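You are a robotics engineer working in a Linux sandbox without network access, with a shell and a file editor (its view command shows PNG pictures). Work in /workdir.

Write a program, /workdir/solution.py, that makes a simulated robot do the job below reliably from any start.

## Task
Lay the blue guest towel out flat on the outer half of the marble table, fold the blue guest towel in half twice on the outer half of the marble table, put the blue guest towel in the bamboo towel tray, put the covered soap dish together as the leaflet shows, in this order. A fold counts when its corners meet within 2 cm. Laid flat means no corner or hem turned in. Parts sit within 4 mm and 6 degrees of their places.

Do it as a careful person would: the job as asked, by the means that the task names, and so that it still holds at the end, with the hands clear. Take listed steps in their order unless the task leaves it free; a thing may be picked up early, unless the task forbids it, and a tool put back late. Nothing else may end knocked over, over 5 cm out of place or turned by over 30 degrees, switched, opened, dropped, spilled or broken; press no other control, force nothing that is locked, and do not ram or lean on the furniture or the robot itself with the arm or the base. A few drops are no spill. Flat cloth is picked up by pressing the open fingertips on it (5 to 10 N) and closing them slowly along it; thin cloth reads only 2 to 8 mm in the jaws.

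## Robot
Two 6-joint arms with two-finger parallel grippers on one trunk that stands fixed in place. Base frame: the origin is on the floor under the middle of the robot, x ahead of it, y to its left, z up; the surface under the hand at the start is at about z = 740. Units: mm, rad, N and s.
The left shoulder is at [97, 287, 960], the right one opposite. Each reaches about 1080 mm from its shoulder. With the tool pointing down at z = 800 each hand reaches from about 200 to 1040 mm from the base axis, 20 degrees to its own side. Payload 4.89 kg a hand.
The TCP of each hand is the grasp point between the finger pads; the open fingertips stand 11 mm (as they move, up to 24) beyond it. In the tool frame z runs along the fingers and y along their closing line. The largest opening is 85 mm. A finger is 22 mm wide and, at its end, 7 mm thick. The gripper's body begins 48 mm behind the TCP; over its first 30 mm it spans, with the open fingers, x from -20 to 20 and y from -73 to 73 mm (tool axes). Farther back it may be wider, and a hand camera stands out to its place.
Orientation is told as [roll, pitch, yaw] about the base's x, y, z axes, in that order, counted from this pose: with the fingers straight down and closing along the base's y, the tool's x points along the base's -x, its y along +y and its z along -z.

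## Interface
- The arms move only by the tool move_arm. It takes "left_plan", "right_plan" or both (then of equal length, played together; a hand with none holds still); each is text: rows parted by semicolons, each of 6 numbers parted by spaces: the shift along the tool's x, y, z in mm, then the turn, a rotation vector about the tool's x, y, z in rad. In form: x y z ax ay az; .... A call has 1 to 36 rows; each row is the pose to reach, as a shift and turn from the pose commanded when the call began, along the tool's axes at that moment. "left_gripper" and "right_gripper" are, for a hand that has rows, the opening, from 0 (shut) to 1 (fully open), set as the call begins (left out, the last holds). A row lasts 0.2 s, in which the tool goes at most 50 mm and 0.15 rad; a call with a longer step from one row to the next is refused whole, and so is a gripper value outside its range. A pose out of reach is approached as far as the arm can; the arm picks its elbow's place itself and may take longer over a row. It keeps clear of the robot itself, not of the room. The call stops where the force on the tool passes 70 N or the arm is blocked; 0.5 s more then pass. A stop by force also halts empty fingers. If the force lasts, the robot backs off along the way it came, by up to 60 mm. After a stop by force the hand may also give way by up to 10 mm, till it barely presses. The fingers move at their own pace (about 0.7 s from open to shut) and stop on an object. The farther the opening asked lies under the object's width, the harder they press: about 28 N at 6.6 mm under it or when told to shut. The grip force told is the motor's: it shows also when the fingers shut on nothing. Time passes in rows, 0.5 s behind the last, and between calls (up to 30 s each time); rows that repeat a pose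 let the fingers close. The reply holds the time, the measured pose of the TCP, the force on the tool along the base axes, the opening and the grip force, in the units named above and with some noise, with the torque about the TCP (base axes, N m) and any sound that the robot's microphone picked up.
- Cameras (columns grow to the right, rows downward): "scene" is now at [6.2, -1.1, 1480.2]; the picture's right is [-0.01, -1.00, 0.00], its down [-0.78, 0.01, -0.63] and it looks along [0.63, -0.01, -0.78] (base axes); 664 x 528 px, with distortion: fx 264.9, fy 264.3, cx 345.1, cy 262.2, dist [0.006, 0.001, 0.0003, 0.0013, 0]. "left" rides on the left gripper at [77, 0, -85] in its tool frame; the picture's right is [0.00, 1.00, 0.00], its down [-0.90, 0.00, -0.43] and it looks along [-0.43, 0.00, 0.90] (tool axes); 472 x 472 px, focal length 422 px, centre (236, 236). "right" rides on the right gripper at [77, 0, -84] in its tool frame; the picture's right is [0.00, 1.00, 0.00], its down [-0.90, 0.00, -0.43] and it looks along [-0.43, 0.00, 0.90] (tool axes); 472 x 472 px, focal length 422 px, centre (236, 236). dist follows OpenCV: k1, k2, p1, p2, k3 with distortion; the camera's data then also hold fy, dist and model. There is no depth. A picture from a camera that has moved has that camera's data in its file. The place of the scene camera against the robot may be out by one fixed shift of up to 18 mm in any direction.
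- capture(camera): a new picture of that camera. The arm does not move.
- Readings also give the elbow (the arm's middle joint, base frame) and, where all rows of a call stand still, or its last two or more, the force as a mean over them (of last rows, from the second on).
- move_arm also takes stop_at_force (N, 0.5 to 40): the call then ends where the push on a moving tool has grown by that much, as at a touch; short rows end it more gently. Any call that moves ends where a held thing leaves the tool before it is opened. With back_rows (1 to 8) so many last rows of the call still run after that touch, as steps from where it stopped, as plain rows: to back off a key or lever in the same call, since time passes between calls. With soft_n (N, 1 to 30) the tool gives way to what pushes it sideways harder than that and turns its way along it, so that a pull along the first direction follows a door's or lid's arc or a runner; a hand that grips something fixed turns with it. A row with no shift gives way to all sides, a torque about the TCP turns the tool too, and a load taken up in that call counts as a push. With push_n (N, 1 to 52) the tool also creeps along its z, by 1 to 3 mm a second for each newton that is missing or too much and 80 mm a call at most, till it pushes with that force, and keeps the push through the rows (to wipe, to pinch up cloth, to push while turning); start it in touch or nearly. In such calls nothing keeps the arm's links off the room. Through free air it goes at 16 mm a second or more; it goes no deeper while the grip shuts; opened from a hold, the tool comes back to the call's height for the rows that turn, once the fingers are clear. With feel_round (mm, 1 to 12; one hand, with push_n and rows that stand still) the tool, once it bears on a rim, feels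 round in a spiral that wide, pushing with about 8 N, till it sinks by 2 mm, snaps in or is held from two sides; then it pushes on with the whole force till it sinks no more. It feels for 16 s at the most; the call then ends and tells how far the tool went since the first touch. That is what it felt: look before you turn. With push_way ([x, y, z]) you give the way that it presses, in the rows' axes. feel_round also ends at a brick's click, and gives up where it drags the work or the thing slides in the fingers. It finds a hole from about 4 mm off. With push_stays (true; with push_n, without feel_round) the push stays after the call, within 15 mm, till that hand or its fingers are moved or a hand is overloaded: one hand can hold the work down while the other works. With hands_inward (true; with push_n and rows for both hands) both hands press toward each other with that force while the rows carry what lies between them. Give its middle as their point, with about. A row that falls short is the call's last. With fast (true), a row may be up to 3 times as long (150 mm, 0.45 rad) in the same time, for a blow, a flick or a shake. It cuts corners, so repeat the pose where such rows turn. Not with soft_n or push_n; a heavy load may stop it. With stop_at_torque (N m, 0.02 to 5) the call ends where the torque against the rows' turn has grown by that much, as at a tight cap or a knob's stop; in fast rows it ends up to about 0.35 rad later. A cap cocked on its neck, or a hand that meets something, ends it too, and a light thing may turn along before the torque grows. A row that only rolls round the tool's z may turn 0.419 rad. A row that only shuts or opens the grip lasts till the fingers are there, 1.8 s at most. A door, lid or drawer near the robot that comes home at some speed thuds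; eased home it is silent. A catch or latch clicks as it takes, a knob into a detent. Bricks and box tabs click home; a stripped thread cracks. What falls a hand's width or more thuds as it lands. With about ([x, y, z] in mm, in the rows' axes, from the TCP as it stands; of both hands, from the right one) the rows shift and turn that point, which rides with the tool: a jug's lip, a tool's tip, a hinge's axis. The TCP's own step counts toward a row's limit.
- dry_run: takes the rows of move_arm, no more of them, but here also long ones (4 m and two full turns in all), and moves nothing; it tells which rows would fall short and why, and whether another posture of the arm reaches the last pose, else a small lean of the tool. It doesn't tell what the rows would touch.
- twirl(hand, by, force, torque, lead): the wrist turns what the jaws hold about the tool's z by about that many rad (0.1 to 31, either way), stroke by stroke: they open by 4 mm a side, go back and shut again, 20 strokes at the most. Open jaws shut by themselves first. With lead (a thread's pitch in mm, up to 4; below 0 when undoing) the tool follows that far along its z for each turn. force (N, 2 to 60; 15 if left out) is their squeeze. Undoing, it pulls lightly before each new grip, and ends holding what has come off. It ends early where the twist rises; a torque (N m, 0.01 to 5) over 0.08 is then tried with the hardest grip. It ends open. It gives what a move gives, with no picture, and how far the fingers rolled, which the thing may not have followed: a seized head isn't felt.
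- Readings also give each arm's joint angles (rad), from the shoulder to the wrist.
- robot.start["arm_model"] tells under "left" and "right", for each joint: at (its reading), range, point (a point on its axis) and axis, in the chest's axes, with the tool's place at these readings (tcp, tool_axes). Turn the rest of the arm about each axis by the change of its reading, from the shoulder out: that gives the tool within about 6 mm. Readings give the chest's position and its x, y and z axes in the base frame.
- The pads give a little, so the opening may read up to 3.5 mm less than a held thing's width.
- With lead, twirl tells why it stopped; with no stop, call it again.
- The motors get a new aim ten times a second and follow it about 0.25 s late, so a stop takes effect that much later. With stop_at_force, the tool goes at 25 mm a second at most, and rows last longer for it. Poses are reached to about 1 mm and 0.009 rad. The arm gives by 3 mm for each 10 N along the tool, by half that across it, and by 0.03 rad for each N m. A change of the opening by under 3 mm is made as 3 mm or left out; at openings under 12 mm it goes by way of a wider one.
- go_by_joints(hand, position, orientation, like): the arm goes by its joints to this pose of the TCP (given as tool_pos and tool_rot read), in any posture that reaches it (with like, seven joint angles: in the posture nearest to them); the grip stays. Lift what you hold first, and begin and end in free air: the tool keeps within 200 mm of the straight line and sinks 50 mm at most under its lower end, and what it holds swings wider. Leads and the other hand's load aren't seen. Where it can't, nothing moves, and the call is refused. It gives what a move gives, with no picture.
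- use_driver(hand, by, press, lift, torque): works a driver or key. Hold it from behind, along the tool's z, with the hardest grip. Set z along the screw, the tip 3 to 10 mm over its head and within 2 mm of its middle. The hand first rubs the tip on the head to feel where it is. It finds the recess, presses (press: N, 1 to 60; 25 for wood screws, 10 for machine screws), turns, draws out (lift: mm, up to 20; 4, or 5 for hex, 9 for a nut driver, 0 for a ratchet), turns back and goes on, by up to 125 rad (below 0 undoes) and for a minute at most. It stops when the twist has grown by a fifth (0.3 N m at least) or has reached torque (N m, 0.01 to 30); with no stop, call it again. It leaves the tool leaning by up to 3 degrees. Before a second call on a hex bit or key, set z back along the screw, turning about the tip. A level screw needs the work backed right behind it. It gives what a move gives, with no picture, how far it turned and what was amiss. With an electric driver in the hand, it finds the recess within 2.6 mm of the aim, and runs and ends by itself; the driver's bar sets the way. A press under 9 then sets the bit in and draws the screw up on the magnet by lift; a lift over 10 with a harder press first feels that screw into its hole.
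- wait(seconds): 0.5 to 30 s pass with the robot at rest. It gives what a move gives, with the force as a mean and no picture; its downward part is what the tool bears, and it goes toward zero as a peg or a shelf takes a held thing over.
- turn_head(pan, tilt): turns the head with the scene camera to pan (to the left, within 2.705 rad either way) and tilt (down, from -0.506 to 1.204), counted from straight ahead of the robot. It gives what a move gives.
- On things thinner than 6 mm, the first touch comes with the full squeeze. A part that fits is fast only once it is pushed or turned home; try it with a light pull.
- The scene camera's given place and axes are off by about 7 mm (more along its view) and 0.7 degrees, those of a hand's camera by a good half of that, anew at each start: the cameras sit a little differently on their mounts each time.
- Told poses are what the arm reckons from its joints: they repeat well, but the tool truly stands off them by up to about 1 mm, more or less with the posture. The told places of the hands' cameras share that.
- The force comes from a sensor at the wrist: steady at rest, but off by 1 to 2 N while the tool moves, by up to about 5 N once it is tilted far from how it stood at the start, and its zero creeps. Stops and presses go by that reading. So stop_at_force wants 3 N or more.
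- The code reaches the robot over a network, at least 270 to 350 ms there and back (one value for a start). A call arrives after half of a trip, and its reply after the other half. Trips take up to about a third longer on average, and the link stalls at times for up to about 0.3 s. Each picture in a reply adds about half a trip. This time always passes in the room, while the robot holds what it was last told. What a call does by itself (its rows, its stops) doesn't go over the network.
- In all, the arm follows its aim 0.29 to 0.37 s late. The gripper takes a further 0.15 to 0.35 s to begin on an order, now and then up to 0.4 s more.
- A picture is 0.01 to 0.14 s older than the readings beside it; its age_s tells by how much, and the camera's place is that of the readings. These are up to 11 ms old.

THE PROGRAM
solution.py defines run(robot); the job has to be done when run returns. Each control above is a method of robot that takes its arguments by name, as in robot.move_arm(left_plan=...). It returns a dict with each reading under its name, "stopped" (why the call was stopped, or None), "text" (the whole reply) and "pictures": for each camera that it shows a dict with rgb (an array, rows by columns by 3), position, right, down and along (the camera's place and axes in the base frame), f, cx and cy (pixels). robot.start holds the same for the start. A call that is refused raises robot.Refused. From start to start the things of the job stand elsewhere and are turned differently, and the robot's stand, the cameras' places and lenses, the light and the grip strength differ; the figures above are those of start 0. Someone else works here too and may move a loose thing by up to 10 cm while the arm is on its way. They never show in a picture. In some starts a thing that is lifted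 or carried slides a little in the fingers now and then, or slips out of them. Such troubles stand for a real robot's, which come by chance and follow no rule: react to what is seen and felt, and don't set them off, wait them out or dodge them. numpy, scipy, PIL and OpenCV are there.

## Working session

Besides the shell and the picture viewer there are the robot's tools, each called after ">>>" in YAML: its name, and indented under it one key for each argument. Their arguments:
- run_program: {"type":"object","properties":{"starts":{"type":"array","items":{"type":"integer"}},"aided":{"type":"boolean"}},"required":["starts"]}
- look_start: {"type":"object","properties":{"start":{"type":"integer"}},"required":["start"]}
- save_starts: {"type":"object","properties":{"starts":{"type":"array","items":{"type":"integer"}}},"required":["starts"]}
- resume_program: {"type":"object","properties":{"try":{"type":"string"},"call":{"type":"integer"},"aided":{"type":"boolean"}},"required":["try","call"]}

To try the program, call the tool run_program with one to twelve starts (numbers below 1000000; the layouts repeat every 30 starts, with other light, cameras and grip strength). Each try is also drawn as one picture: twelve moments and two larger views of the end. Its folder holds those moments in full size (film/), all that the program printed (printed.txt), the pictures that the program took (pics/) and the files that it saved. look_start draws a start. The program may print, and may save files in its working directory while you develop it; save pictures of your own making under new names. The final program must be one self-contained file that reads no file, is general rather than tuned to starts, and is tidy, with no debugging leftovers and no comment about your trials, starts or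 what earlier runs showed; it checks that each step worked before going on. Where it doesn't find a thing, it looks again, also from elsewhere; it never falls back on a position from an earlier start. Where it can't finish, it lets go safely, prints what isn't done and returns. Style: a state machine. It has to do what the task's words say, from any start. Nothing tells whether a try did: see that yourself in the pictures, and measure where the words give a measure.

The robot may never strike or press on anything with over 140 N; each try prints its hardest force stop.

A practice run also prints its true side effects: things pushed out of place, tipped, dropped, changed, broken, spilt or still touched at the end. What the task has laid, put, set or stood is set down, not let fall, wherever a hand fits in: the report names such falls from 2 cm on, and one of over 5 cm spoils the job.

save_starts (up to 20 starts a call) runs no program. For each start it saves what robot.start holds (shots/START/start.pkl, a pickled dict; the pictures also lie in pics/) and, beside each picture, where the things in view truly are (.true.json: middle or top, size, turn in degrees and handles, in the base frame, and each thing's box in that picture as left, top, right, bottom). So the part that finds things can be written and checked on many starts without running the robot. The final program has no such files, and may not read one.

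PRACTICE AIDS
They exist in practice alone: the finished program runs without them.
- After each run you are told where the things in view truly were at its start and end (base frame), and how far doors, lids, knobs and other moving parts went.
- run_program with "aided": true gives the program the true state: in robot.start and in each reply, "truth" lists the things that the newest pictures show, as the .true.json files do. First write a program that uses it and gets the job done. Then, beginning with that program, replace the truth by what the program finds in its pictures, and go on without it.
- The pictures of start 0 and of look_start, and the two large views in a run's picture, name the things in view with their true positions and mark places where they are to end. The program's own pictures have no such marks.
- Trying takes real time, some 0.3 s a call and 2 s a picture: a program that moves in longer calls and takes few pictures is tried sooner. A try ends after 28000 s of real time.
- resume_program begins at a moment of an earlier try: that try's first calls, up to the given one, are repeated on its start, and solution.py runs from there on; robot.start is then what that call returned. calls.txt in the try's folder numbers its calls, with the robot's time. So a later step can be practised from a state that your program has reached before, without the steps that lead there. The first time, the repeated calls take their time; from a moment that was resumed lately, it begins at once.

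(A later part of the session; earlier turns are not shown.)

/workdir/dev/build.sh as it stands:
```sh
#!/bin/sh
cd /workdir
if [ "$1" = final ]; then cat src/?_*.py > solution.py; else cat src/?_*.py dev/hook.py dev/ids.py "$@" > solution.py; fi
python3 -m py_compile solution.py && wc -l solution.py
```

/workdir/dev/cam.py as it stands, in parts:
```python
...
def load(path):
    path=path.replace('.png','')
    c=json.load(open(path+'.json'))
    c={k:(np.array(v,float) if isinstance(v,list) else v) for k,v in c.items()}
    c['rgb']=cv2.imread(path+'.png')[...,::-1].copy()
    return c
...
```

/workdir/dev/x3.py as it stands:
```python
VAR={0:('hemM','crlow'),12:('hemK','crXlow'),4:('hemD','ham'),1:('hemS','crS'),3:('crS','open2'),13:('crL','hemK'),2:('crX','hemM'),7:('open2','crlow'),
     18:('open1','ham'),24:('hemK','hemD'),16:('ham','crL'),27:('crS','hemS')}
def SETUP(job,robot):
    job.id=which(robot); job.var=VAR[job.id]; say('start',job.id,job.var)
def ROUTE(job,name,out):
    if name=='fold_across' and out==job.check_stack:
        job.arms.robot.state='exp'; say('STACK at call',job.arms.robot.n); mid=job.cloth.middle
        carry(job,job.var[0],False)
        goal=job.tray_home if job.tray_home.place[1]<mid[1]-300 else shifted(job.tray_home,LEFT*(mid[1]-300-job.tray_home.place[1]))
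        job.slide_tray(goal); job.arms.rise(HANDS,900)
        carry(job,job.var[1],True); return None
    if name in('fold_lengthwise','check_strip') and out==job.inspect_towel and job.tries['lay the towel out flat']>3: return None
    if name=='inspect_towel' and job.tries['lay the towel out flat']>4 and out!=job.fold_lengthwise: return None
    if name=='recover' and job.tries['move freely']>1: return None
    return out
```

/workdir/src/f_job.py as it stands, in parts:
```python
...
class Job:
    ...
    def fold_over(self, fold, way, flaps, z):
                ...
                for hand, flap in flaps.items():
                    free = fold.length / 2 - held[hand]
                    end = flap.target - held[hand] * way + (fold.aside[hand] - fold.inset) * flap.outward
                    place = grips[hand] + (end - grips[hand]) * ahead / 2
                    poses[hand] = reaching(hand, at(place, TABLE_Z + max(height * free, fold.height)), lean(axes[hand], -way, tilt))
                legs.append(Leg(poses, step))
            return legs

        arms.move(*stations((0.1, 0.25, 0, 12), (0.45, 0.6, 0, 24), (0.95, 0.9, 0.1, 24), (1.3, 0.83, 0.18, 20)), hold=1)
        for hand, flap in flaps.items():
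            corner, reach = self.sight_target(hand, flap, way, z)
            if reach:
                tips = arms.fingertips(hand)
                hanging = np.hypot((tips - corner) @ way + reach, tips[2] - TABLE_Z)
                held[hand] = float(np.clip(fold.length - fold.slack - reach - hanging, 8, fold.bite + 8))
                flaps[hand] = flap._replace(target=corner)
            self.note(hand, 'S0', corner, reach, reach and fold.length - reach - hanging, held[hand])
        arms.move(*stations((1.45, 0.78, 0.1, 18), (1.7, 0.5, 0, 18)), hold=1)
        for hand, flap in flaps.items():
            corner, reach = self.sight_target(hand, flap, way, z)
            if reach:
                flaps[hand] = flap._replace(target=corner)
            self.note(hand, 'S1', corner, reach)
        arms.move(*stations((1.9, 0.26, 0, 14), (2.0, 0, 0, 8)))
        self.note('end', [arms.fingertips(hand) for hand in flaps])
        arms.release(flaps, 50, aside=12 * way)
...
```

```bash
cd /workdir; sed -i 's/(0.95, 0.9, 0.1, 24), (1.3, 0.83, 0.18, 20))/(0.95, 0.9, 0.1, 24), (1.35, 0.83, 0.22, 20))/; s/stations((1.45, 0.78, 0.1, 18), (1.7, 0.5, 0, 18))/stations((1.48, 0.76, 0.2, 18), (1.72, 0.5, 0.15, 18))/' src/f_job.py; dev/build.sh dev/carry.py dev/x3.py; python3 dev/mock2.py 0 >/dev/null; grep -A22 "^fold_across" /tmp/mock/log.txt | cut -c1-150; python3 - <<'E'
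import pickle,cv2,numpy as np
L=pickle.load(open('/tmp/mock/log.pkl','rb'))
X=[e for e in L if e['tag'] in('fold_across','fold_lengthwise')][2:8]
cv2.imwrite('/workdir/dev/a.png',cv2.resize(np.hstack([e['pic']['rgb'] for e in X])[...,::-1],None,fx=.5,fy=.5))
E
```

```text
1578 solution.py
fold_across (call 54)
   55  93.0  8 l [ 468.   449.7 1060. ] F[0 0 0] w85.0  
   56  96.2 11 r [ 459.7 -232.8  890.7] F[0 0 0] w60.0  
   57  98.0  4 r [ 459.8 -232.8  770.7] F[0 0 0] w60.0  
   58  99.6  3 r [ 459.8 -232.8  770.7] F[0 0 7] w60.0 push_n 
   59 101.0  2 r [ 459.8 -232.8  770.7] F[0 0 7] w5.0 push_n 
   60 105.6 18 r [455.7  -3.  907.9] F[0 0 0] w5.0  
    NOTE right S0 [429.8 189.2 749.8] 278.0 -0.8 8.0
   62 109.1 11 r [452.9 119.7 871.7] F[0 0 0] w5.0  
    NOTE right S1 [429.8 190.1 749.8] 157.8
   64 112.5 10 r [451.8 182.1 793. ] F[0 0 0] w5.0  
    NOTE end [array([451.8, 182.1, 769.1])]
   65 113.7  1 r [451.8 182.1 793. ] F[0 0 0] w50.0  
   66 115.5  4 r [451.7 194.1 838. ] F[0 0 0] w50.0  
   67 117.7  6 r [539.3  57.7 980.6] F[0 0 0] w85.0  
      towel [[376, 154, 753], [376, 379, 753], [526, 379, 753], [526, 154, 753]] 1
   69 120.2  6 r [ 484.7  192.5 1120.2] F[0 0 0] w85.0  
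RESULT F2 [150   0   0] [ 150 -225    0] [   0 -225    0] base [376 379 753] spread 270
    stack 225.0 150.0 True
STACK at call 70
CARRY hemM False L 224 W 150
   71 123.8 11 r [451.9 359.9 778.5] F[0 0 0] w60.0  
   72 125.4  3 r [451.9 359.9 778.5] F[0 0 7] w60.0 push_n 
```

View /workdir/dev/a.png

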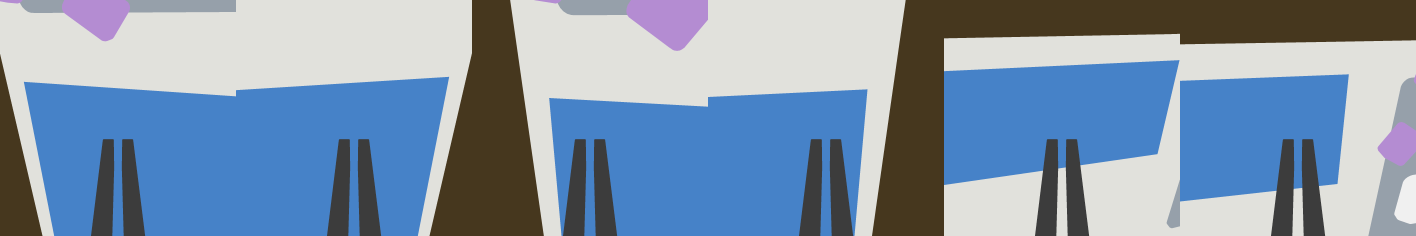

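>>> run_program:
  starts: [0,12,4,1,3,13,2,7,18,24,16,27]
  aided: true

```text
start 0: the program ran to its end; ended at 205 s after 103 calls; force stops 0; side effects: none; picture: runs/013_start0/film.png
truly, at the start (base frame, mm): blue guest towel middle [611.0, -11.0, 762.0], its own corners [[713.0, -77.0, 743.0], [600.0, -56.0, 743.0], [502.0, -104.0, 759.0], [613.0, 149.0, 748.0]], 29% lying open; outer half of the marble table top [613.0, 0.0, 740.0], turned 90.0 degrees; tray top [527.0, -401.0, 746.0], turned -90.0 degrees; bamboo drain grid middle [512.0, 440.0, 755.0], turned -120.0 degrees; lavender guest soap middle [429.0, 292.0, 757.0], turned -98.0 degrees; lavender guest soap middle [515.0, 263.0, 759.0], turned 147.0 degrees; china soap dish cover middle [744.0, 455.0, 786.0], turned -105.0 degrees; china soap dish middle [620.0, 355.0, 758.0], turned -90.0 degrees; soap board middle [608.0, 355.0, 744.0], turned -90.0 degrees; bamboo towel tray middle [527.0, -401.0, 754.0], turned -90.0 degrees
truly, at the end (base frame, mm): blue guest towel middle [530.0, -416.0, 762.0], its own corners [[457.0, -294.0, 743.0], [455.0, -309.0, 755.0], [607.0, -456.0, 743.0], [462.0, -312.0, 743.0]], 25% lying open; outer half of the marble table top [613.0, 0.0, 740.0], turned 90.0 degrees; tray top [556.0, -630.0, 746.0], turned -86.0 degrees; bamboo drain grid middle [512.0, 440.0, 755.0], turned -120.0 degrees; lavender guest soap middle [429.0, 292.0, 757.0], turned -98.0 degrees; lavender guest soap middle [515.0, 263.0, 759.0], turned 147.0 degrees; china soap dish cover middle [744.0, 455.0, 786.0], turned -105.0 degrees; bamboo towel tray middle [556.0, -630.0, 754.0], turned -86.0 degrees; china soap dish middle [620.0, 355.0, 758.0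], turned -90.0 degrees; soap board middle [608.0, 355.0, 744.0], turned -90.0 degrees
Interrupted: the right hand fell short
Interrupted: the right hand fell short
Not done: fold the towel in half again
Not done: put the towel in the tray
Not done: put the soap dish together

start 12: the program ran to its end; ended at 214 s after 113 calls; force stops 0; side effects: none; picture: runs/013_start12/film.png
truly, at the start (base frame, mm): blue guest towel middle [613.0, 166.0, 759.0], its own corners [[716.0, 85.0, 743.0], [602.0, 119.0, 742.0], [474.0, 94.0, 763.0], [625.0, 328.0, 746.0]], 33% lying open; outer half of the marble table top [613.0, 100.0, 740.0], turned 90.0 degrees; tray top [537.0, -306.0, 746.0], turned -91.0 degrees; bamboo drain grid middle [488.0, 559.0, 758.0], turned -15.0 degrees; lavender guest soap middle [471.0, 371.0, 759.0], turned 85.0 degrees; lavender guest soap middle [443.0, 462.0, 759.0], turned -7.0 degrees; china soap dish cover middle [766.0, 551.0, 785.0], turned 36.0 degrees; china soap dish middle [620.0, 455.0, 758.0], turned -90.0 degrees; soap board middle [608.0, 455.0, 744.0], turned -90.0 degrees; soap dish leaflet middle [909.0, 142.0, 873.0], turned -86.0 degrees; bamboo towel tray middle [537.0, -306.0, 754.0], turned -91.0 degrees
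truly, at the end (base frame, mm): blue guest towel middle [529.0, -324.0, 761.0], its own corners [[488.0, -189.0, 749.0], [483.0, -208.0, 759.0], [416.0, -366.0, 779.0], [507.0, -191.0, 751.0]], 28% lying open; outer half of the marble table top [613.0, 100.0, 740.0], turned 90.0 degrees; tray top [533.0, -324.0, 746.0], turned -91.0 degrees; bamboo drain grid middle [488.0, 559.0, 758.0], turned -15.0 degrees; lavender guest soap middle [455.0, 367.0, 759.0], turned 52.0 degrees; lavender guest soap middle [443.0, 462.0, 759.0], turned -7.0 degrees; china soap dish cover middle [766.0, 551.0, 785.0], turned 36.0 degrees; china soap dish middle [620.0, 455.0, 758.0], turned -90.0 degrees; soap board middle [608.0, 455.0, 744.0], turned -90.0 degrees; bamboo towel tray middle [533.0, -324.0, 754.0], turned -91.0 degrees
Not done: fold the towel in half again
Not done: put the towel in the tray
Not done: put the soap dish together

start 4: the program ran to its end; ended at 211 s after 112 calls; force stops 0; side effects: none; picture: runs/013_start4/film.png
truly, at the start (base frame, mm): blue guest towel middle [607.0, 2.0, 762.0], its own corners [[706.0, -71.0, 743.0], [595.0, -28.0, 743.0], [503.0, -64.0, 778.0], [642.0, 167.0, 746.0]], 29% lying open; outer half of the marble table top [613.0, 50.0, 740.0], turned 90.0 degrees; tray top [547.0, -306.0, 746.0], turned -89.0 degrees; bamboo drain grid middle [533.0, 346.0, 755.0], turned -91.0 degrees; lavender guest soap middle [427.0, 380.0, 757.0], turned 127.0 degrees; lavender guest soap middle [718.0, 331.0, 759.0], turned 85.0 degrees; china soap dish cover middle [759.0, 468.0, 787.0], turned 151.0 degrees; china soap dish middle [620.0, 405.0, 758.0], turned -90.0 degrees; soap board middle [608.0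, 405.0, 744.0], turned -90.0 degrees; bamboo towel tray middle [547.0, -306.0, 754.0], turned -89.0 degrees
truly, at the end (base frame, mm): blue guest towel middle [558.0, -288.0, 759.0], its own corners [[505.0, -152.0, 783.0], [473.0, -366.0, 749.0], [500.0, -165.0, 749.0], [505.0, -149.0, 778.0]], 32% lying open; outer half of the marble table top [613.0, 50.0, 740.0], turned 90.0 degrees; tray top [548.0, -302.0, 746.0], turned -90.0 degrees; bamboo drain grid middle [533.0, 346.0, 755.0], turned -91.0 degrees; lavender guest soap middle [427.0, 380.0, 757.0], turned 127.0 degrees; lavender guest soap middle [718.0, 331.0, 759.0], turned 85.0 degrees; china soap dish cover middle [759.0, 468.0, 787.0], turned 151.0 degrees; china soap dish middle [620.0, 405.0, 758.0], turned -90.0 degrees; soap board middle [608.0, 405.0, 744.0], turned -90.0 degrees; bamboo towel tray middle [548.0, -302.0, 754.0], turned -90.0 degrees
Not done: fold the towel in half again
Not done: put the towel in the tray
Not done: put the soap dish together

start 1: the program ran to its end; ended at 164 s after 83 calls; force stops 0; side effects: gs tray was pushed out of place; picture: runs/013_start1/film.png
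truly, at the start (base frame, mm): blue guest towel middle [704.0, 136.0, 760.0], its own corners [[785.0, 35.0, 744.0], [682.0, 96.0, 743.0], [574.0, 87.0, 779.0], [751.0, 292.0, 747.0]], 32% lying open; outer half of the marble table top [663.0, 150.0, 740.0], turned 90.0 degrees; tray top [595.0, -162.0, 746.0], turned -98.0 degrees; bamboo drain grid middle [553.0, 595.0, 755.0], turned 134.0 degrees; lavender guest soap middle [493.0, 479.0, 759.0], turned -157.0 degrees; lavender guest soap middle [578.0, 455.0, 759.0], turned -93.0 degrees; china soap dish cover middle [783.0, 505.0, 787.0], turned -90.0 degrees; bamboo towel tray middle [595.0, -162.0, 754.0], turned -98.0 degrees; soap board middle [658.0, 505.0, 744.0], turned -90.0 degrees; china soap dish middle [670.0, 505.0, 758.0], turned -90.0 degrees
truly, at the end (base frame, mm): blue guest towel middle [517.0, 222.0, 759.0], its own corners [[575.0, 215.0, 742.0], [517.0, 220.0, 743.0], [473.0, 284.0, 641.0], [531.0, 152.0, 744.0]], 23% lying open; outer half of the marble table top [663.0, 150.0, 740.0], turned 90.0 degrees; tray top [594.0, -323.0, 746.0], turned -98.0 degrees; bamboo drain grid middle [553.0, 595.0, 755.0], turned 134.0 degrees; lavender guest soap middle [493.0, 479.0, 759.0], turned -157.0 degrees; lavender guest soap middle [578.0, 455.0, 759.0], turned -93.0 degrees; china soap dish cover middle [783.0, 505.0, 787.0], turned -90.0 degrees; china soap dish middle [670.0, 505.0, 758.0], turned -90.0 degrees; soap board middle [658.0, 505.0, 744.0], turned -90.0 degrees; soap dish leaflet middle [968.0, 225.0, 873.0], turned -94.0 degrees
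Interrupted: the right hand fell short
Interrupted: the left hand fell short
Not done: lay the towel out flat
Not done: fold the towel in half
Not done: fold the towel in half again
Not done: put the towel in the tray
Not done: put the soap dish together

start 3: the program ran to its end; ended at 171 s after 88 calls; force stops 0; side effects: gs tray was pushed out of place; picture: runs/013_start3/film.png
truly, at the start (base frame, mm): blue guest towel middle [493.0, 239.0, 760.0], its own corners [[583.0, 142.0, 743.0], [472.0, 199.0, 743.0], [368.0, 186.0, 777.0], [546.0, 397.0, 749.0]], 31% lying open; outer half of the marble table top [513.0, 200.0, 740.0], turned 90.0 degrees; tray top [444.0, -179.0, 746.0], turned -89.0 degrees; lavender guest soap middle [329.0, 451.0, 756.0], turned -164.0 degrees; lavender guest soap middle [371.0, 533.0, 759.0], turned -166.0 degrees; china soap dish cover middle [633.0, 555.0, 787.0], turned -90.0 degrees; china soap dish middle [520.0, 555.0, 758.0], turned -90.0 degrees; soap board middle [508.0, 555.0, 744.0], turned -90.0 degrees; soap dish leaflet middle [792.0, 217.0, 873.0], turned -107.0 degrees; bamboo towel tray middle [444.0, -179.0, 754.0], turned -89.0 degrees
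truly, at the end (base frame, mm): blue guest towel middle [449.0, 400.0, 767.0], its own corners [[500.0, 456.0, 743.0], [505.0, 445.0, 743.0], [553.0, 394.0, 743.0], [580.0, 378.0, 743.0]], 20% lying open; outer half of the marble table top [513.0, 200.0, 740.0], turned 90.0 degrees; bamboo drain grid middle [343.0, 658.0, 755.0], turned -70.0 degrees; lavender guest soap middle [329.0, 451.0, 756.0], turned -164.0 degrees; lavender guest soap middle [371.0, 533.0, 759.0], turned -166.0 degrees; china soap dish cover middle [633.0, 555.0, 787.0], turned -90.0 degrees; china soap dish middle [520.0, 555.0, 758.0], turned -90.0 degrees; soap board middle [508.0, 555.0, 744.0], turned -90.0 degrees; soap dish leaflet middle [792.0, 217.0, 873.0], turned -107.0 degrees
Interrupted: the right hand fell short
Interrupted: stopped in row 15 (left hand): the arm was blocked (arm near the other arm); the commanded pose is now the measured one
Interrupted: the right hand fell short
Not done: lay the towel out flat
Not done: fold the towel in half
Not done: fold the towel in half again
Not done: put the towel in the tray
Not done: put the soap dish together

start 13: the program ran to its end; ended at 212 s after 108 calls; force stops 0; side effects: none; picture: runs/013_start13/film.png
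truly, at the start (base frame, mm): blue guest towel middle [639.0, 171.0, 762.0], its own corners [[734.0, 95.0, 743.0], [627.0, 134.0, 742.0], [529.0, 93.0, 776.0], [661.0, 330.0, 747.0]], 29% lying open; outer half of the marble table top [613.0, 150.0, 740.0], turned 90.0 degrees; tray top [547.0, -187.0, 746.0], turned -87.0 degrees; bamboo drain grid middle [466.0, 589.0, 755.0], turned -53.0 degrees; lavender guest soap middle [449.0, 420.0, 759.0], turned -101.0 degrees; lavender guest soap middle [530.0, 482.0, 759.0], turned -63.0 degrees; china soap dish cover middle [733.0, 505.0, 787.0], turned -90.0 degrees; china soap dish middle [620.0, 505.0, 758.0], turned -90.0 degrees; soap board middle [608.0, 505.0, 744.0], turned -90.0 degrees; bamboo towel tray middle [547.0, -187.0, 754.0], turned -87.0 degrees
truly, at the end (base frame, mm): blue guest towel middle [518.0, -223.0, 765.0], its own corners [[484.0, -80.0, 749.0], [477.0, -90.0, 757.0], [398.0, -253.0, 772.0], [484.0, -123.0, 749.0]], 28% lying open; outer half of the marble table top [613.0, 150.0, 740.0], turned 90.0 degrees; tray top [547.0, -188.0, 746.0], turned -87.0 degrees; bamboo drain grid middle [466.0, 589.0, 755.0], turned -53.0 degrees; lavender guest soap middle [447.0, 392.0, 763.0], turned -97.0 degrees; lavender guest soap middle [530.0, 482.0, 759.0], turned -63.0 degrees; china soap dish cover middle [733.0, 505.0, 787.0], turned -90.0 degrees; china soap dish middle [620.0, 505.0, 758.0], turned -90.0 degrees; soap board middle [608.0, 505.0, 744.0], turned -90.0 degrees; bamboo towel tray middle [547.0, -188.0, 754.0], turned -87.0 degrees
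Not done: fold the towel in half again
Not done: put the towel in the tray
Not done: put the soap dish together

start 2: the program ran to its end; ended at 214 s after 108 calls; force stops 0; side effects: none; picture: runs/013_start2/film.png
truly, at the start (base frame, mm): blue guest towel middle [543.0, 25.0, 761.0], its own corners [[640.0, -52.0, 743.0], [534.0, -12.0, 743.0], [422.0, -39.0, 785.0], [557.0, 190.0, 747.0]], 32% lying open; outer half of the marble table top [613.0, 50.0, 740.0], turned 90.0 degrees; tray top [544.0, -250.0, 746.0], turned -91.0 degrees; bamboo drain grid middle [474.0, 445.0, 759.0], turned -94.0 degrees; lavender guest soap middle [430.0, 302.0, 756.0], turned 62.0 degrees; lavender guest soap middle [507.0, 301.0, 757.0], turned -103.0 degrees; china soap dish cover middle [733.0, 405.0, 787.0], turned -90.0 degrees; china soap dish middle [620.0, 405.0, 758.0], turned -90.0 degrees; soap board middle [608.0, 405.0, 744.0], turned -90.0 degrees; bamboo towel tray middle [544.0, -250.0, 754.0], turned -91.0 degrees
truly, at the end (base frame, mm): blue guest towel middle [542.0, -246.0, 760.0], its own corners [[476.0, -188.0, 761.0], [467.0, -159.0, 788.0], [460.0, -154.0, 749.0], [468.0, -155.0, 755.0]], 26% lying open; outer half of the marble table top [613.0, 50.0, 740.0], turned 90.0 degrees; tray top [542.0, -251.0, 746.0], turned -91.0 degrees; bamboo drain grid middle [474.0, 445.0, 759.0], turned -94.0 degrees; lavender guest soap middle [427.0, 302.0, 756.0], turned 60.0 degrees; lavender guest soap middle [506.0, 300.0, 757.0], turned -103.0 degrees; china soap dish cover middle [733.0, 405.0, 787.0], turned -90.0 degrees; bamboo towel tray middle [542.0, -251.0, 754.0], turned -91.0 degrees; china soap dish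 middle [620.0, 405.0, 758.0], turned -90.0 degrees; soap board middle [608.0, 405.0, 744.0], turned -90.0 degrees
Not done: fold the towel in half again
Not done: put the towel in the tray
Not done: put the soap dish together

start 7: the program ran to its end; ended at 209 s after 112 calls; force stops 0; side effects: none; picture: runs/013_start7/film.png
truly, at the start (base frame, mm): blue guest towel middle [593.0, 151.0, 761.0], its own corners [[701.0, 86.0, 743.0], [588.0, 108.0, 743.0], [473.0, 56.0, 747.0], [582.0, 313.0, 747.0]], 32% lying open; outer half of the marble table top [563.0, 150.0, 740.0], turned 90.0 degrees; tray top [481.0, -205.0, 746.0], turned -90.0 degrees; bamboo drain grid middle [459.0, 597.0, 755.0], turned 127.0 degrees; lavender guest soap middle [408.0, 439.0, 759.0], turned -19.0 degrees; lavender guest soap middle [478.0, 455.0, 759.0], turned -93.0 degrees; china soap dish cover middle [683.0, 505.0, 787.0], turned -90.0 degrees; china soap dish middle [570.0, 505.0, 758.0], turned -90.0 degrees; soap board middle [558.0, 505.0, 744.0], turned -90.0 degrees; bamboo towel tray middle [481.0, -205.0, 754.0], turned -90.0 degrees; soap dish leaflet middle [868.0, 221.0, 873.0], turned -84.0 degrees
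truly, at the end (base frame, mm): blue guest towel middle [493.0, -220.0, 760.0], its own corners [[407.0, -102.0, 749.0], [402.0, -120.0, 760.0], [497.0, -162.0, 754.0], [423.0, -125.0, 749.0]], 27% lying open; outer half of the marble table top [563.0, 150.0, 740.0], turned 90.0 degrees; tray top [482.0, -204.0, 746.0], turned -90.0 degrees; bamboo drain grid middle [459.0, 597.0, 755.0], turned 127.0 degrees; lavender guest soap middle [408.0, 439.0, 759.0], turned -19.0 degrees; lavender guest soap middle [478.0, 455.0, 759.0], turned -93.0 degrees; china soap dish cover middle [683.0, 505.0, 787.0], turned -90.0 degrees; bamboo towel tray middle [482.0, -204.0, 754.0], turned -90.0 degrees; china soap dish middle [570.0, 505.0, 758.0], turned -90.0 degrees; soap board middle [558.0, 505.0, 744.0], turned -90.0 degrees
Not done: fold the towel in half again
Not done: put the towel in the tray
Not done: put the soap dish together

start 18: the program ran to its end; ended at 216 s after 109 calls; force stops 0; side effects: none; picture: runs/013_start18/film.png
truly, at the start (base frame, mm): blue guest towel middle [575.0, 110.0, 761.0], its own corners [[660.0, 19.0, 743.0], [555.0, 76.0, 743.0], [445.0, 69.0, 786.0], [617.0, 269.0, 748.0]], 32% lying open; outer half of the marble table top [563.0, 50.0, 740.0], turned 90.0 degrees; tray top [493.0, -341.0, 746.0], turned -90.0 degrees; bamboo drain grid middle [469.0, 475.0, 755.0], turned -110.0 degrees; lavender guest soap middle [397.0, 326.0, 759.0], turned 21.0 degrees; lavender guest soap middle [478.0, 355.0, 759.0], turned -93.0 degrees; china soap dish cover middle [683.0, 405.0, 787.0], turned -90.0 degrees; china soap dish middle [570.0, 405.0, 758.0], turned -90.0 degrees; soap board middle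 [558.0, 405.0, 744.0], turned -90.0 degrees; bamboo towel tray middle [493.0, -341.0, 754.0], turned -90.0 degrees
truly, at the end (base frame, mm): blue guest towel middle [506.0, -334.0, 760.0], its own corners [[424.0, -254.0, 749.0], [420.0, -260.0, 769.0], [474.0, -201.0, 749.0], [483.0, -199.0, 770.0]], 28% lying open; outer half of the marble table top [563.0, 50.0, 740.0], turned 90.0 degrees; tray top [495.0, -341.0, 746.0], turned -90.0 degrees; bamboo drain grid middle [469.0, 475.0, 755.0], turned -110.0 degrees; lavender guest soap middle [397.0, 326.0, 759.0], turned 21.0 degrees; lavender guest soap middle [478.0, 355.0, 759.0], turned -93.0 degrees; china soap dish cover middle [683.0, 405.0, 787.0], turned -90.0 degrees; bamboo towel tray middle [495.0, -341.0, 754.0], turned -90.0 degrees; china soap dish middle [570.0, 405.0, 758.0], turned -90.0 degrees; soap board middle [558.0, 405.0, 744.0], turned -90.0 degrees
Not done: fold the towel in half again
Not done: put the towel in the tray
Not done: put the soap dish together

start 24: the program ran to its end; ended at 295 s after 140 calls; force stops 0; side effects: none; picture: runs/013_start24/film.png
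truly, at the start (base frame, mm): blue guest towel middle [494.0, 95.0, 762.0], its own corners [[600.0, 31.0, 743.0], [488.0, 53.0, 743.0], [404.0, 0.0, 776.0], [489.0, 255.0, 747.0]], 29% lying open; outer half of the marble table top [513.0, 100.0, 740.0], turned 90.0 degrees; tray top [442.0, -218.0, 746.0], turned -89.0 degrees; bamboo drain grid middle [410.0, 485.0, 759.0], turned 176.0 degrees; lavender guest soap middle [350.0, 396.0, 759.0], turned -119.0 degrees; lavender guest soap middle [437.0, 395.0, 759.0], turned 74.0 degrees; china soap dish cover middle [665.0, 528.0, 786.0], turned -162.0 degrees; china soap dish middle [520.0, 455.0, 758.0], turned -90.0 degrees; soap board middle [508.0, 455.0, 744.0], turned -90.0 degrees; bamboo towel tray middle [442.0, -218.0, 754.0], turned -89.0 degrees
truly, at the end (base frame, mm): blue guest towel middle [443.0, -226.0, 763.0], its own corners [[409.0, -79.0, 755.0], [405.0, -80.0, 761.0], [342.0, -330.0, 762.0], [421.0, -102.0, 749.0]], 27% lying open; outer half of the marble table top [513.0, 100.0, 740.0], turned 90.0 degrees; tray top [442.0, -220.0, 746.0], turned -89.0 degrees; bamboo drain grid middle [410.0, 485.0, 759.0], turned 176.0 degrees; lavender guest soap middle [350.0, 396.0, 759.0], turned -119.0 degrees; lavender guest soap middle [437.0, 395.0, 759.0], turned 74.0 degrees; china soap dish cover middle [665.0, 528.0, 786.0], turned -162.0 degrees; bamboo towel tray middle [442.0, -220.0, 754.0], turned -89.0 degrees; china soap dish middle [520.0, 455.0, 758.0], turned -90.0 degrees; soap board middle [508.0, 455.0, 744.0], turned -90.0 degrees
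Not done: fold the towel in half again
Not done: put the towel in the tray
Not done: put the soap dish together

start 16: the program ran to its end; ended at 219 s after 112 calls; force stops 0; side effects: none; picture: runs/013_start16/film.png
truly, at the start (base frame, mm): blue guest towel middle [625.0, 141.0, 762.0], its own corners [[729.0, 74.0, 743.0], [616.0, 104.0, 742.0], [534.0, 60.0, 775.0], [640.0, 304.0, 747.0]], 29% lying open; outer half of the marble table top [613.0, 100.0, 740.0], turned 90.0 degrees; tray top [533.0, -215.0, 746.0], turned -89.0 degrees; bamboo drain grid middle [507.0, 540.0, 759.0], turned -150.0 degrees; lavender guest soap middle [449.0, 349.0, 757.0], turned 89.0 degrees; lavender guest soap middle [508.0, 442.0, 759.0], turned -7.0 degrees; china soap dish cover middle [733.0, 455.0, 787.0], turned -90.0 degrees; bamboo towel tray middle [533.0, -215.0, 754.0], turned -89.0 degrees; china soap dish middle [620.0, 455.0, 758.0], turned -90.0 degrees; soap board middle [608.0, 455.0, 744.0], turned -90.0 degrees
truly, at the end (base frame, mm): blue guest towel middle [531.0, -224.0, 758.0], its own corners [[463.0, -86.0, 749.0], [463.0, -105.0, 756.0], [434.0, -185.0, 749.0], [475.0, -130.0, 749.0]], 30% lying open; outer half of the marble table top [613.0, 100.0, 740.0], turned 90.0 degrees; tray top [532.0, -214.0, 746.0], turned -89.0 degrees; bamboo drain grid middle [507.0, 540.0, 759.0], turned -150.0 degrees; lavender guest soap middle [449.0, 349.0, 757.0], turned 89.0 degrees; lavender guest soap middle [508.0, 442.0, 759.0], turned -7.0 degrees; china soap dish cover middle [733.0, 455.0, 787.0], turned -90.0 degrees; bamboo towel tray middle [532.0, -214.0, 754.0], turned -89.0 degrees; china soap dish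 middle [620.0, 455.0, 758.0], turned -90.0 degrees; soap board middle [608.0, 455.0, 744.0], turned -90.0 degrees
Not done: fold the towel in half again
Not done: put the towel in the tray
Not done: put the soap dish together

start 27: the program ran to its end; ended at 209 s after 105 calls; force stops 0; side effects: none; picture: runs/013_start27/film.png
truly, at the start (base frame, mm): blue guest towel middle [580.0, 203.0, 760.0], its own corners [[689.0, 134.0, 743.0], [571.0, 159.0, 743.0], [449.0, 123.0, 760.0], [593.0, 360.0, 746.0]], 32% lying open; outer half of the marble table top [563.0, 150.0, 740.0], turned 90.0 degrees; tray top [513.0, -123.0, 746.0], turned -89.0 degrees; bamboo drain grid middle [445.0, 553.0, 759.0], turned -2.0 degrees; lavender guest soap middle [412.0, 455.0, 759.0], turned -86.0 degrees; lavender guest soap middle [478.0, 455.0, 759.0], turned -93.0 degrees; china soap dish cover middle [683.0, 505.0, 787.0], turned -90.0 degrees; bamboo towel tray middle [513.0, -123.0, 754.0], turned -89.0 degrees; china soap dish middle [570.0, 505.0, 758.0], turned -90.0 degrees; soap board middle [558.0, 505.0, 744.0], turned -90.0 degrees; soap dish leaflet middle [846.0, 204.0, 873.0], turned -88.0 degrees
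truly, at the end (base frame, mm): blue guest towel middle [384.0, 348.0, 717.0], its own corners [[413.0, 238.0, 749.0], [384.0, 311.0, 743.0], [341.0, 378.0, 546.0], [343.0, 395.0, 561.0]], 20% lying open; outer half of the marble table top [563.0, 150.0, 740.0], turned 90.0 degrees; tray top [514.0, -122.0, 746.0], turned -89.0 degrees; bamboo drain grid middle [445.0, 553.0, 759.0], turned -2.0 degrees; lavender guest soap middle [412.0, 455.0, 759.0], turned -86.0 degrees; lavender guest soap middle [478.0, 455.0, 759.0], turned -93.0 degrees; china soap dish cover middle [683.0, 505.0, 787.0], turned -90.0 degrees; soap dish leaflet middle [846.0, 204.0, 873.0], turned -88.0 degrees
Interrupted: the right hand fell short
Interrupted: the left hand fell short
Not done: lay the towel out flat
Not done: fold the towel in half
Not done: fold the towel in half again
Not done: put the towel in the tray
Not done: put the soap dish together
```

```bash
cd /workdir; for s in 0 12 4 13 2 7 18 24 16 1 3 27; do grep -h "^start\|RESULT F\|RESULT C\|NOTE.*S0\|!! Int\|CARRY\|C pinched\|STACK" runs/013_start$s/log.txt | sed 's/  */ /g; s/ 746.5\]/]/; s/ 749.8\]/]/' | cut -c1-130; done
```

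```text
start 0 ('hemM', 'crlow')
 NOTE left S0 [430.7 200.] 165.2 22.9 10.9
 NOTE right S0 [ 433.7 -244.6] 149.7 44.1 32.1
RESULT F1 left [-4 3 8] right [-11 4 12] base [426 199 743] [ 434 -244 743]
 NOTE right S0 [416.7 181.5] 248.4 37.1 25.1
RESULT F2 [-4 3 6] [-3 18 9] [-3 2 18] base [422 194 743] spread 18
STACK at call 69
CARRY hemM False L 229 W 146
 C pinched [16.4]
RESULT C hemM [-134 160 0] [-138 179 0] [-140 173 8] base [557 20 743] spread 226
CARRY crlow True L 228 W 138
 C pinched [9.2]
!! Interrupted: the right hand fell short
!! Interrupted: the right hand fell short
start 12 ('hemK', 'crXlow')
 NOTE left S0 [436.1 306.3] 147.0 46.0 34.0
 NOTE right S0 [ 442.6 -139.4] 147.6 46.0 34.0
RESULT F1 left [ 0 -1 15] right [-8 4 12] base [439 309 743] [ 441 -135 743]
 NOTE right S0 [429.3 290.2] 251.8 34.8 22.8
RESULT F2 [0 1 6] [-8 17 11] [-9 -2 22] base [435 298 743] spread 19
STACK at call 69
CARRY hemK False L 227 W 152
 C pinched [9.7]
RESULT C hemK [107 184 17] [ 94 203 16] [ 88 189 26] base [348 118 727] spread 224
CARRY crXlow True L 236 W 123
 C pinched [8.6]
RESULT C crXlow [ 91 175 -28] [ 72 177 -30] [ 67 158 -20] base [ 416 -366 779] spread 197
start 4 ('hemD', 'ham')
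 NOTE left S0 [439.5 274.4] 169.8 17.5 8.0
 NOTE right S0 [ 434.9 -170.4] 156.5 34.7 22.7
RESULT F1 left [-2 6 9] right [-25 7 6] base [429 273 743] [ 438 -170 746]
 NOTE right S0 [418.5 254.] 234.5 56.2 44.2
RESULT F2 [-2 7 6] [ 2 2 12] [ -44 -219 -38] base [420 250 743] spread 230
STACK at call 70
CARRY hemD False L 285 W 145
 C pinched [10.8]
RESULT C hemD [-5 34 1] [-5 36 32] [ -41 -215 -5] base [425 226 743] spread 254
CARRY ham True L 277 W 141
 C pinched [11.2, 6.6]
RESULT C ham [ 5 16 29] [ 5 13 34] [ -27 -201 0] base [ 500 -165 749] spread 219
start 13 ('crL', 'hemK')
 NOTE left S0 [438.4 371.4] 169.5 16.7 8.0
 NOTE right S0 [426.7 -74.4] 154.8 36.6 24.6
RESULT F1 left [-3 6 8] right [-15 4 11] base [431 369 743] [425 -73 743]
 NOTE right S0 [421.2 352.6] 250.0 35.3 23.3
RESULT F2 [-3 5 5] [-4 28 3] [ 1 14 17] base [425 352 743] spread 28
STACK at call 69
CARRY crL False L 229 W 149
 C pinched [13.9]
RESULT C crL [ 6 10 5] [ 4 20 10] [ 0 -2 19] base [417 362 743] spread 22
CARRY hemK True L 232 W 146
 C pinched [9.2]
RESULT C hemK [ 86 130 -23] [ 86 173 -23] [ 79 163 -15] base [ 398 -253 772] spread 193
start 2 ('crX', 'hemM')
 NOTE left S0 [424.6 255.2] 142.8 57.9 44.0
 NOTE right S0 [ 442.3 -188.6] 145.2 50.0 38.0
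RESULT F1 left [ 1 2 21] right [-9 5 11] base [413 254 743] [ 446 -182 743]
 NOTE right S0 [408. 244.6] 251.5 36.0 24.0
RESULT F2 [-3 5 6] [-4 29 17] [-1 15 23] base [409 244 743] spread 29
STACK at call 69
CARRY crX False L 234 W 147
 C pinched [9.6]
RESULT C crX [12 13 -3] [12 47 -2] [-9 68 14] base [399 186 745] spread 69
CARRY hemM True L 222 W 143
 C pinched [7.2]
RESULT C hemM [ 8 -1 6] [ 16 -34 12] [ 7 -5 39] base [ 460 -154 749] spread 38
start 7 ('open2', 'crlow')
 NOTE left S0 [387.6 365.6] 166.4 19.6 8.0
 NOTE right S0 [398.9 -77.1] 155.0 37.3 25.3
RESULT F1 left [-5 6 8] right [-12 2 11] base [382 362 743] [396 -78 743]
 NOTE right S0 [371.5 349.5] 249.6 35.5 23.5
RESULT F2 [-5 7 5] [-6 35 2] [-6 14 15] base [377 345 743] spread 36
STACK at call 70
CARRY open2 False L 232 W 148
 C pinched [14.4, 10.1]
RESULT C open2 [-82 49 -5] [-89 81 -5] [-91 64 5] base [455 293 748] spread 120
CARRY crlow True L 233 W 144
 C pinched [16.0]
RESULT C crlow [-74 37 -5] [-90 60 -5] [-95 42 6] base [ 497 -162 754] spread 108
start 18 ('open1', 'ham')
 NOTE left S0 [391.8 282.8] 152.1 40.6 28.6
 NOTE right S0 [ 369.6 -156.5] 150.8 42.0 30.0
RESULT F1 left [ 1 2 12] right [-12 7 13] base [392 286 743] [ 369 -157 743]
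 NOTE right S0 [383.7 269.6] 248.1 38.2 26.2
RESULT F2 [1 3 6] [ 1 27 9] [ 4 13 16] base [382 267 743] spread 27
STACK at call 69
CARRY open1 False L 228 W 147
 C pinched [16.8]
RESULT C open1 [-9 5 3] [-18 31 0] [-22 22 10] base [404 252 743] spread 36
CARRY ham True L 180 W 152
 C pinched [7.2, 9.2]
RESULT C ham [ 9 2 21] [-50 -53 0] [-54 -59 20] base [ 474 -201 749] spread 88
start 24 ('hemK', 'hemD')
 NOTE left S0 [338.2 313.2] 145.3 47.9 35.9
 NOTE right S0 [ 336. -131.2] 147.1 48.0 36.0
RESULT F1 left [-1 7 10] right [-4 5 4] base [337 310 743] [ 333 -129 747]
 NOTE right S0 [331.8 299.4] 251.4 36.2 24.2
RESULT F2 [0 6 6] [-4 22 14] [-8 3 16] base [335 304 743] spread 22
STACK at call 104
CARRY hemK False L 229 W 151
 C pinched [10.8]
RESULT C hemK [ 95 201 9] [ 86 221 12] [ 75 199 14] base [259 113 735] spread 237
CARRY hemD True L 241 W 121
 C pinched [12.0]
RESULT C hemD [ 79 228 -13] [ 67 251 -7] [ 63 250 -1] base [ 342 -330 762] spread 260
start 16 ('ham', 'crL')
 NOTE left S0 [444.2 300.6] 157.2 32.3 20.3
 NOTE right S0 [ 437.1 -142.2] 149.2 44.9 32.9
RESULT F1 left [-1 5 10] right [-15 3 12] base [426 297 743] [ 443 -142 743]
 NOTE right S0 [420. 287.8] 251.8 33.7 21.7
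RESULT F2 [-1 3 5] [-2 39 1] [10 20 21] base [420 280 743] spread 39
STACK at call 70
CARRY ham False L 219 W 136
 C pinched [13.3, 9.9]
RESULT C ham [32 36 0] [28 70 0] [40 66 6] base [400 244 743] spread 77
CARRY crL True L 234 W 153
 C pinched [9.9]
RESULT C crL [41 55 0] [29 99 0] [29 80 7] base [ 434 -185 749] spread 103
start 1 ('hemS', 'crS')
 NOTE left S0 [485. 381.4] 162.5 26.5 14.5
 NOTE right S0 [467.1 -63.8] 150.8 43.7 31.7
RESULT F1 left [-1 10 7] right [-14 10 12] base [477 383 743] [471 -58 743]
 NOTE right S0 [468.2 373.1] 252.2 35.2 23.2
!! Interrupted: the right hand fell short
!! Interrupted: the left hand fell short
start 3 ('crS', 'open2')
 NOTE left S0 [345.9 405.1] 145.9 48.5 36.5
 NOTE right S0 [321.1 -36.] 148.2 47.1 35.1
RESULT F1 left [ 7 -1 14] right [-5 8 13] base [340 408 743] [322 -34 744]
 NOTE right S0 [331.4 393.5] 250.5 36.8 24.8
!! Interrupted: the right hand fell short
!! Interrupted: stopped in row 15 (left hand): the arm was blocked (arm near the other arm); the commanded pose is now the measure
!! Interrupted: the right hand fell short
start 27 ('crS', 'hemS')
 NOTE left S0 [384.7 369.8] 163.3 23.3 11.3
 NOTE right S0 [390. -72.3] 150.0 43.1 31.1
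RESULT F1 left [-7 0 8] right [-10 2 12] base [379 369 743] [391 -73 743]
 NOTE right S0 [364.2 353.2] 251.7 33.9 21.9
RESULT F2 [-8 1 5] [-7 32 3] [-9 18 16] base [372 350 743] spread 33
STACK at call 68
CARRY crS False L 233 W 148
 C pinched [8.8]
RESULT C crS [14 19 0] [40 26 0] [-9 25 0] base [388 340 743] spread 49
CARRY hemS True L 237 W 155
!! Interrupted: the right hand fell short
!! Interrupted: the left hand fell short
```

```bash
cd /workdir; for s in 0 12 13 2 7 18 24 16 27; do grep -h "^start\|RESULT F2\|RESULT C\|RESULT pin\|RESULT han\|RESULT laid\|CARRY\|C pinched" runs/013_start$s/log.txt | sed 's/  */ /g; s/RESULT//; s/spread.*//' | cut -c1-130; done; grep -A14 "CARRY hemM" runs/013_start0/log.txt | cut -c1-120;  grep -A14 "CARRY crL" runs/013_start13/log.txt | cut -c1-120
```

```text
start 0 ('hemM', 'crlow')
 F2 [-4 3 6] [-3 18 9] [-3 2 18] base [422 194 743] 
CARRY hemM False L 229 W 146
 C pinched [16.4]
 pinched [ 5 0 22] [11 11 33] [ 14 -10 45] base [426 216 743] 
 hanging [-144 6 210] [-150 0 220] [-160 -49 228] base [572 -44 772] 
 laid [-131 161 8] [-129 177 25] [-125 159 44] base [556 32 743] 
 C hemM [-134 160 0] [-138 179 0] [-140 173 8] base [557 20 743] 
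CARRY crlow True L 228 W 138
 C pinched [9.2]
 pinched [-137 156 0] [-140 175 0] [-143 162 11] base [559 16 743] 
start 12 ('hemK', 'crXlow')
 F2 [0 1 6] [-8 17 11] [-9 -2 22] base [435 298 743] 
CARRY hemK False L 227 W 152
 C pinched [9.7]
 pinched [ 0 -19 23] [ -9 -16 46] [ -9 -22 44] base [443 311 743] 
 hanging [ 73 -31 244] [ 64 -32 267] [ 65 -37 264] base [357 62 740] 
 laid [ 93 163 43] [ 84 162 66] [ 84 157 63] base [348 119 728] 
 C hemK [107 184 17] [ 94 203 16] [ 88 189 26] base [348 118 727] 
CARRY crXlow True L 236 W 123
 C pinched [8.6]
 pinched [106 175 10] [ 93 195 9] [ 85 179 19] base [349 128 734] 
 laid [ 91 175 -28] [ 71 177 -30] [ 66 158 -20] base [ 420 -348 779] 
 C crXlow [ 91 175 -28] [ 72 177 -30] [ 67 158 -20] base [ 416 -366 779] 
start 13 ('crL', 'hemK')
 F2 [-3 5 5] [-4 28 3] [ 1 14 17] base [425 352 743] 
CARRY crL False L 229 W 149
 C pinched [13.9]
 pinched [-3 6 6] [-4 29 4] [-1 10 18] base [425 350 743] 
 hanging [ 3 13 -2] [-1 21 -2] [-4 33 27] base [436 412 775] 
 laid [6 9 5] [ 4 20 10] [ 0 -3 19] base [417 362 743] 
 C crL [ 6 10 5] [ 4 20 10] [ 0 -2 19] base [417 362 743] 
CARRY hemK True L 232 W 146
 C pinched [9.2]
 pinched [9 5 0] [ 8 10 0] [ 4 -1 26] base [418 364 742] 
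 hanging [105 -64 225] [ 99 -57 222] [ 93 -68 251] base [ 394 -291 754] 
 laid [ 87 135 -26] [ 91 156 -25] [ 82 147 3] base [ 398 -252 773] 
 C hemK [ 86 130 -23] [ 86 173 -23] [ 79 163 -15] base [ 398 -253 772] 
start 2 ('crX', 'hemM')
 F2 [-3 5 6] [-4 29 17] [-1 15 23] base [409 244 743] 
CARRY crX False L 234 W 147
 C pinched [9.6]
 pinched [-3 5 5] [-2 21 26] [ 0 9 25] base [410 257 743] 
 hanging [12 2 -9] [ 12 7 -12] [16 34 7] base [386 304 784] 
 laid [12 13 -3] [12 47 -2] [-9 68 14] base [399 186 745] 
 C crX [12 13 -3] [12 47 -2] [-9 68 14] base [399 186 745] 
CARRY hemM True L 222 W 143
 C pinched [7.2]
 pinched [12 12 -5] [ 5 54 5] [ 5 72 39] base [396 202 747] 
 hanging [ 7 -1 7] [ 53 -236 207] [ 47 -243 254] base [ 462 -169 749] 
 laid [8 0 8] [ 15 -34 12] [ 9 -8 50] base [ 460 -156 749] 
 C hemM [ 8 -1 6] [ 16 -34 12] [ 7 -5 39] base [ 460 -154 749] 
start 7 ('open2', 'crlow')
 F2 [-5 7 5] [-6 35 2] [-6 14 15] base [377 345 743] 
CARRY open2 False L 232 W 148
 C pinched [14.4, 10.1]
 pinched [18 9 17] [ 7 36 30] [18 21 42] base [369 342 742] 
 hanging [ 49 73 145] [ 46 101 161] [ 53 85 169] base [520 284 759] 
 laid [-55 57 18] [-58 85 31] [-52 69 42] base [450 294 748] 
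 C open2 [-82 49 -5] [-89 81 -5] [-91 64 5] base [455 293 748] 
CARRY crlow True L 233 W 144
 C pinched [16.0]
 pinched [-81 49 -5] [-89 81 -5] [-90 64 6] base [454 280 748] 
 laid [-74 34 -5] [-91 57 -5] [-96 39 5] base [ 497 -163 754] 
 C crlow [-74 37 -5] [-90 60 -5] [-95 42 6] base [ 497 -162 754] 
start 18 ('open1', 'ham')
 F2 [1 3 6] [ 1 27 9] [ 4 13 16] base [382 267 743] 
CARRY open1 False L 228 W 147
 C pinched [16.8]
 pinched [-16 -10 13] [-27 19 11] [-9 5 43] base [387 259 745] 
 hanging [-5 -3 8] [-12 25 7] [18 15 40] base [559 244 895] 
 laid [ 0 7 28] [-9 25 34] [25 18 59] base [387 251 743] 
 C open1 [-9 5 3] [-18 31 0] [-22 22 10] base [404 252 743] 
CARRY ham True L 180 W 152
 C pinched [7.2, 9.2]
 pinched [-8 5 5] [-13 17 17] [-16 6 46] base [404 264 742] 
 laid [8 4 9] [-61 -64 -3] [-62 -73 32] base [ 481 -200 766] 
 C ham [ 9 2 21] [-50 -53 0] [-54 -59 20] base [ 474 -201 749] 
start 24 ('hemK', 'hemD')
 F2 [0 6 6] [-4 22 14] [-8 3 16] base [335 304 743] 
CARRY hemK False L 229 W 151
 C pinched [10.8]
 pinched [ 1 -13 23] [ -4 -11 46] [-10 -19 42] base [340 318 743] 
 hanging [ 56 -10 241] [ 51 -10 263] [ 45 -15 259] base [265 50 747] 
 laid [ 83 181 36] [ 77 181 58] [ 71 175 53] base [260 113 735] 
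 C hemK [ 95 201 9] [ 86 221 12] [ 75 199 14] base [259 113 735] 
CARRY hemD True L 241 W 121
 C pinched [12.0]
 pinched [ 95 175 34] [ 83 171 68] [ 77 165 64] base [262 134 736] 
 hanging [ 38 -17 235] [ 28 -26 268] [ 22 -32 264] base [ 346 -362 766] 
 laid [ 78 217 15] [ 68 228 47] [ 62 222 49] base [ 342 -330 762] 
 C hemD [ 79 228 -13] [ 67 251 -7] [ 63 250 -1] base [ 342 -330 762] 
start 16 ('ham', 'crL')
 F2 [-1 3 5] [-2 39 1] [10 20 21] base [420 280 743] 
CARRY ham False L 219 W 136
 C pinched [13.3, 9.9]
 pinched [ 4 -7 22] [-6 -8 12] [20 5 56] base [422 280 743] 
 laid [36 24 28] [26 23 18] [53 37 62] base [400 247 743] 
 C ham [32 36 0] [28 70 0] [40 66 6] base [400 244 743] 
CARRY crL True L 234 W 153
 C pinched [9.9]
 pinched [31 36 0] [27 71 0] [36 63 7] base [401 241 743] 
 hanging [ 38 18 -30] [ 27 29 -61] [ 28 36 -38] base [434 -41 835] 
 laid [41 55 0] [29 99 0] [29 80 7] base [ 434 -185 749] 
 C crL [41 55 0] [29 99 0] [29 80 7] base [ 434 -185 749] 
start 27 ('crS', 'hemS')
 F2 [-8 1 5] [-7 32 3] [-9 18 16] base [372 350 743] 
CARRY crS False L 233 W 148
 C pinched [8.8]
 pinched [-7 1 5] [-6 32 3] [-9 13 17] base [373 349 743] 
 hanging [5 4 5] [ 25 -6 -22] [-4 32 11] base [399 430 777] 
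 laid [14 19 0] [41 26 0] [-9 25 0] base [388 340 743] 
 C crS [14 19 0] [40 26 0] [-9 25 0] base [388 340 743] 
CARRY hemS True L 237 W 155
CARRY hemM False L 229 W 146
   70 134.4  8 r [491.8 189.5 777.7] F[0 0 0] w60.5  
   71 136.0  3 r [491.9 188.2 768.3] F[0 1 4] w60.5 push_n 
   72 137.7  3 r [491.7 187.8 766.3] F[0 1 7] w61.1 push_n 
   73 141.4  2 r [492.7 188.2 773.3] F[ 1 -3 11] w16.4 push_n 
    C pinched [16.4]
      towel [[437, 227, 776], [440, 206, 788], [426, 216, 743], [431, 216, 765]] 0.25
RESULT pinched [ 5  0 22] [11 11 33] [ 14 -10  45] base [426 216 743] spread 21
   75 146.5 18 r [484.1 -75.6 995.5] F[0 1 0] w16.0  
      towel [[422, -44, 992], [412, -93, 1000], [572, -44, 772], [428, -38, 982]] 0.11
RESULT hanging [-144    6  210] [-150    0  220] [-160  -49  228] base [572 -44 772] spread 167
   77 152.6 23 r [489.6 177.2 776.4] F[ 1 -1  4] w16.0  
      towel [[427, 209, 768], [431, 191, 787], [556, 32, 743], [425, 193, 751]] 0.24
RESULT laid [-131  161    8] [-129  177   25] [-125  159   44] base [556  32 743] spread 219
   79 154.7  1 r [489.6 177.5 775.5] F[1 0 1] w48.1  
CARRY crL False L 229 W 149
   70 128.7  9 r [475.5 158.  781.8] F[ 0 -1  1] w60.1  
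   71 130.3  3 r [475.8 157.6 776.9] F[ 1 -1  1] w60.1 push_n push_way 
   72 131.8  3 r [475.6 156.8 773.7] F[ 0 -4  5] w60.7 push_n push_way 
   73 134.0  4 r [476.1 157.3 772.1] F[ 0 -3  5] w49.5 push_n push_way 
   74 136.7  4 r [476.3 156.6 770.3] F[ 0 -3  5] w38.3 push_n push_way 
   75 139.1  4 r [476.4 157.3 769.1] F[ 0 -3  7] w26.7 push_n push_way 
   76 142.1  2 r [476.3 157.6 766.8] F[ 0 -2  7] w13.9 push_n push_way 
    C pinched [13.9]
      towel [[421, 379, 747], [424, 360, 761], [425, 350, 743], [422, 356, 749]] 0.26
RESULT pinched [-3  6  6] [-4 29  4] [-1 10 18] base [425 350 743] spread 29
   78 147.3 19 r [ 475.9  425.6 1006.5] F[0 0 0] w13.2  
      towel [[435, 433, 773], [432, 445, 802], [436, 412, 775], [439, 425, 773]] 0.07
RESULT hanging [ 3 13 -2] [-1 21 -2] [-4 33 27] base [436 412 775] spread 33
   80 153.2 22 r [474.7 156.6 777.4] F[0 0 1] w13.2  
```

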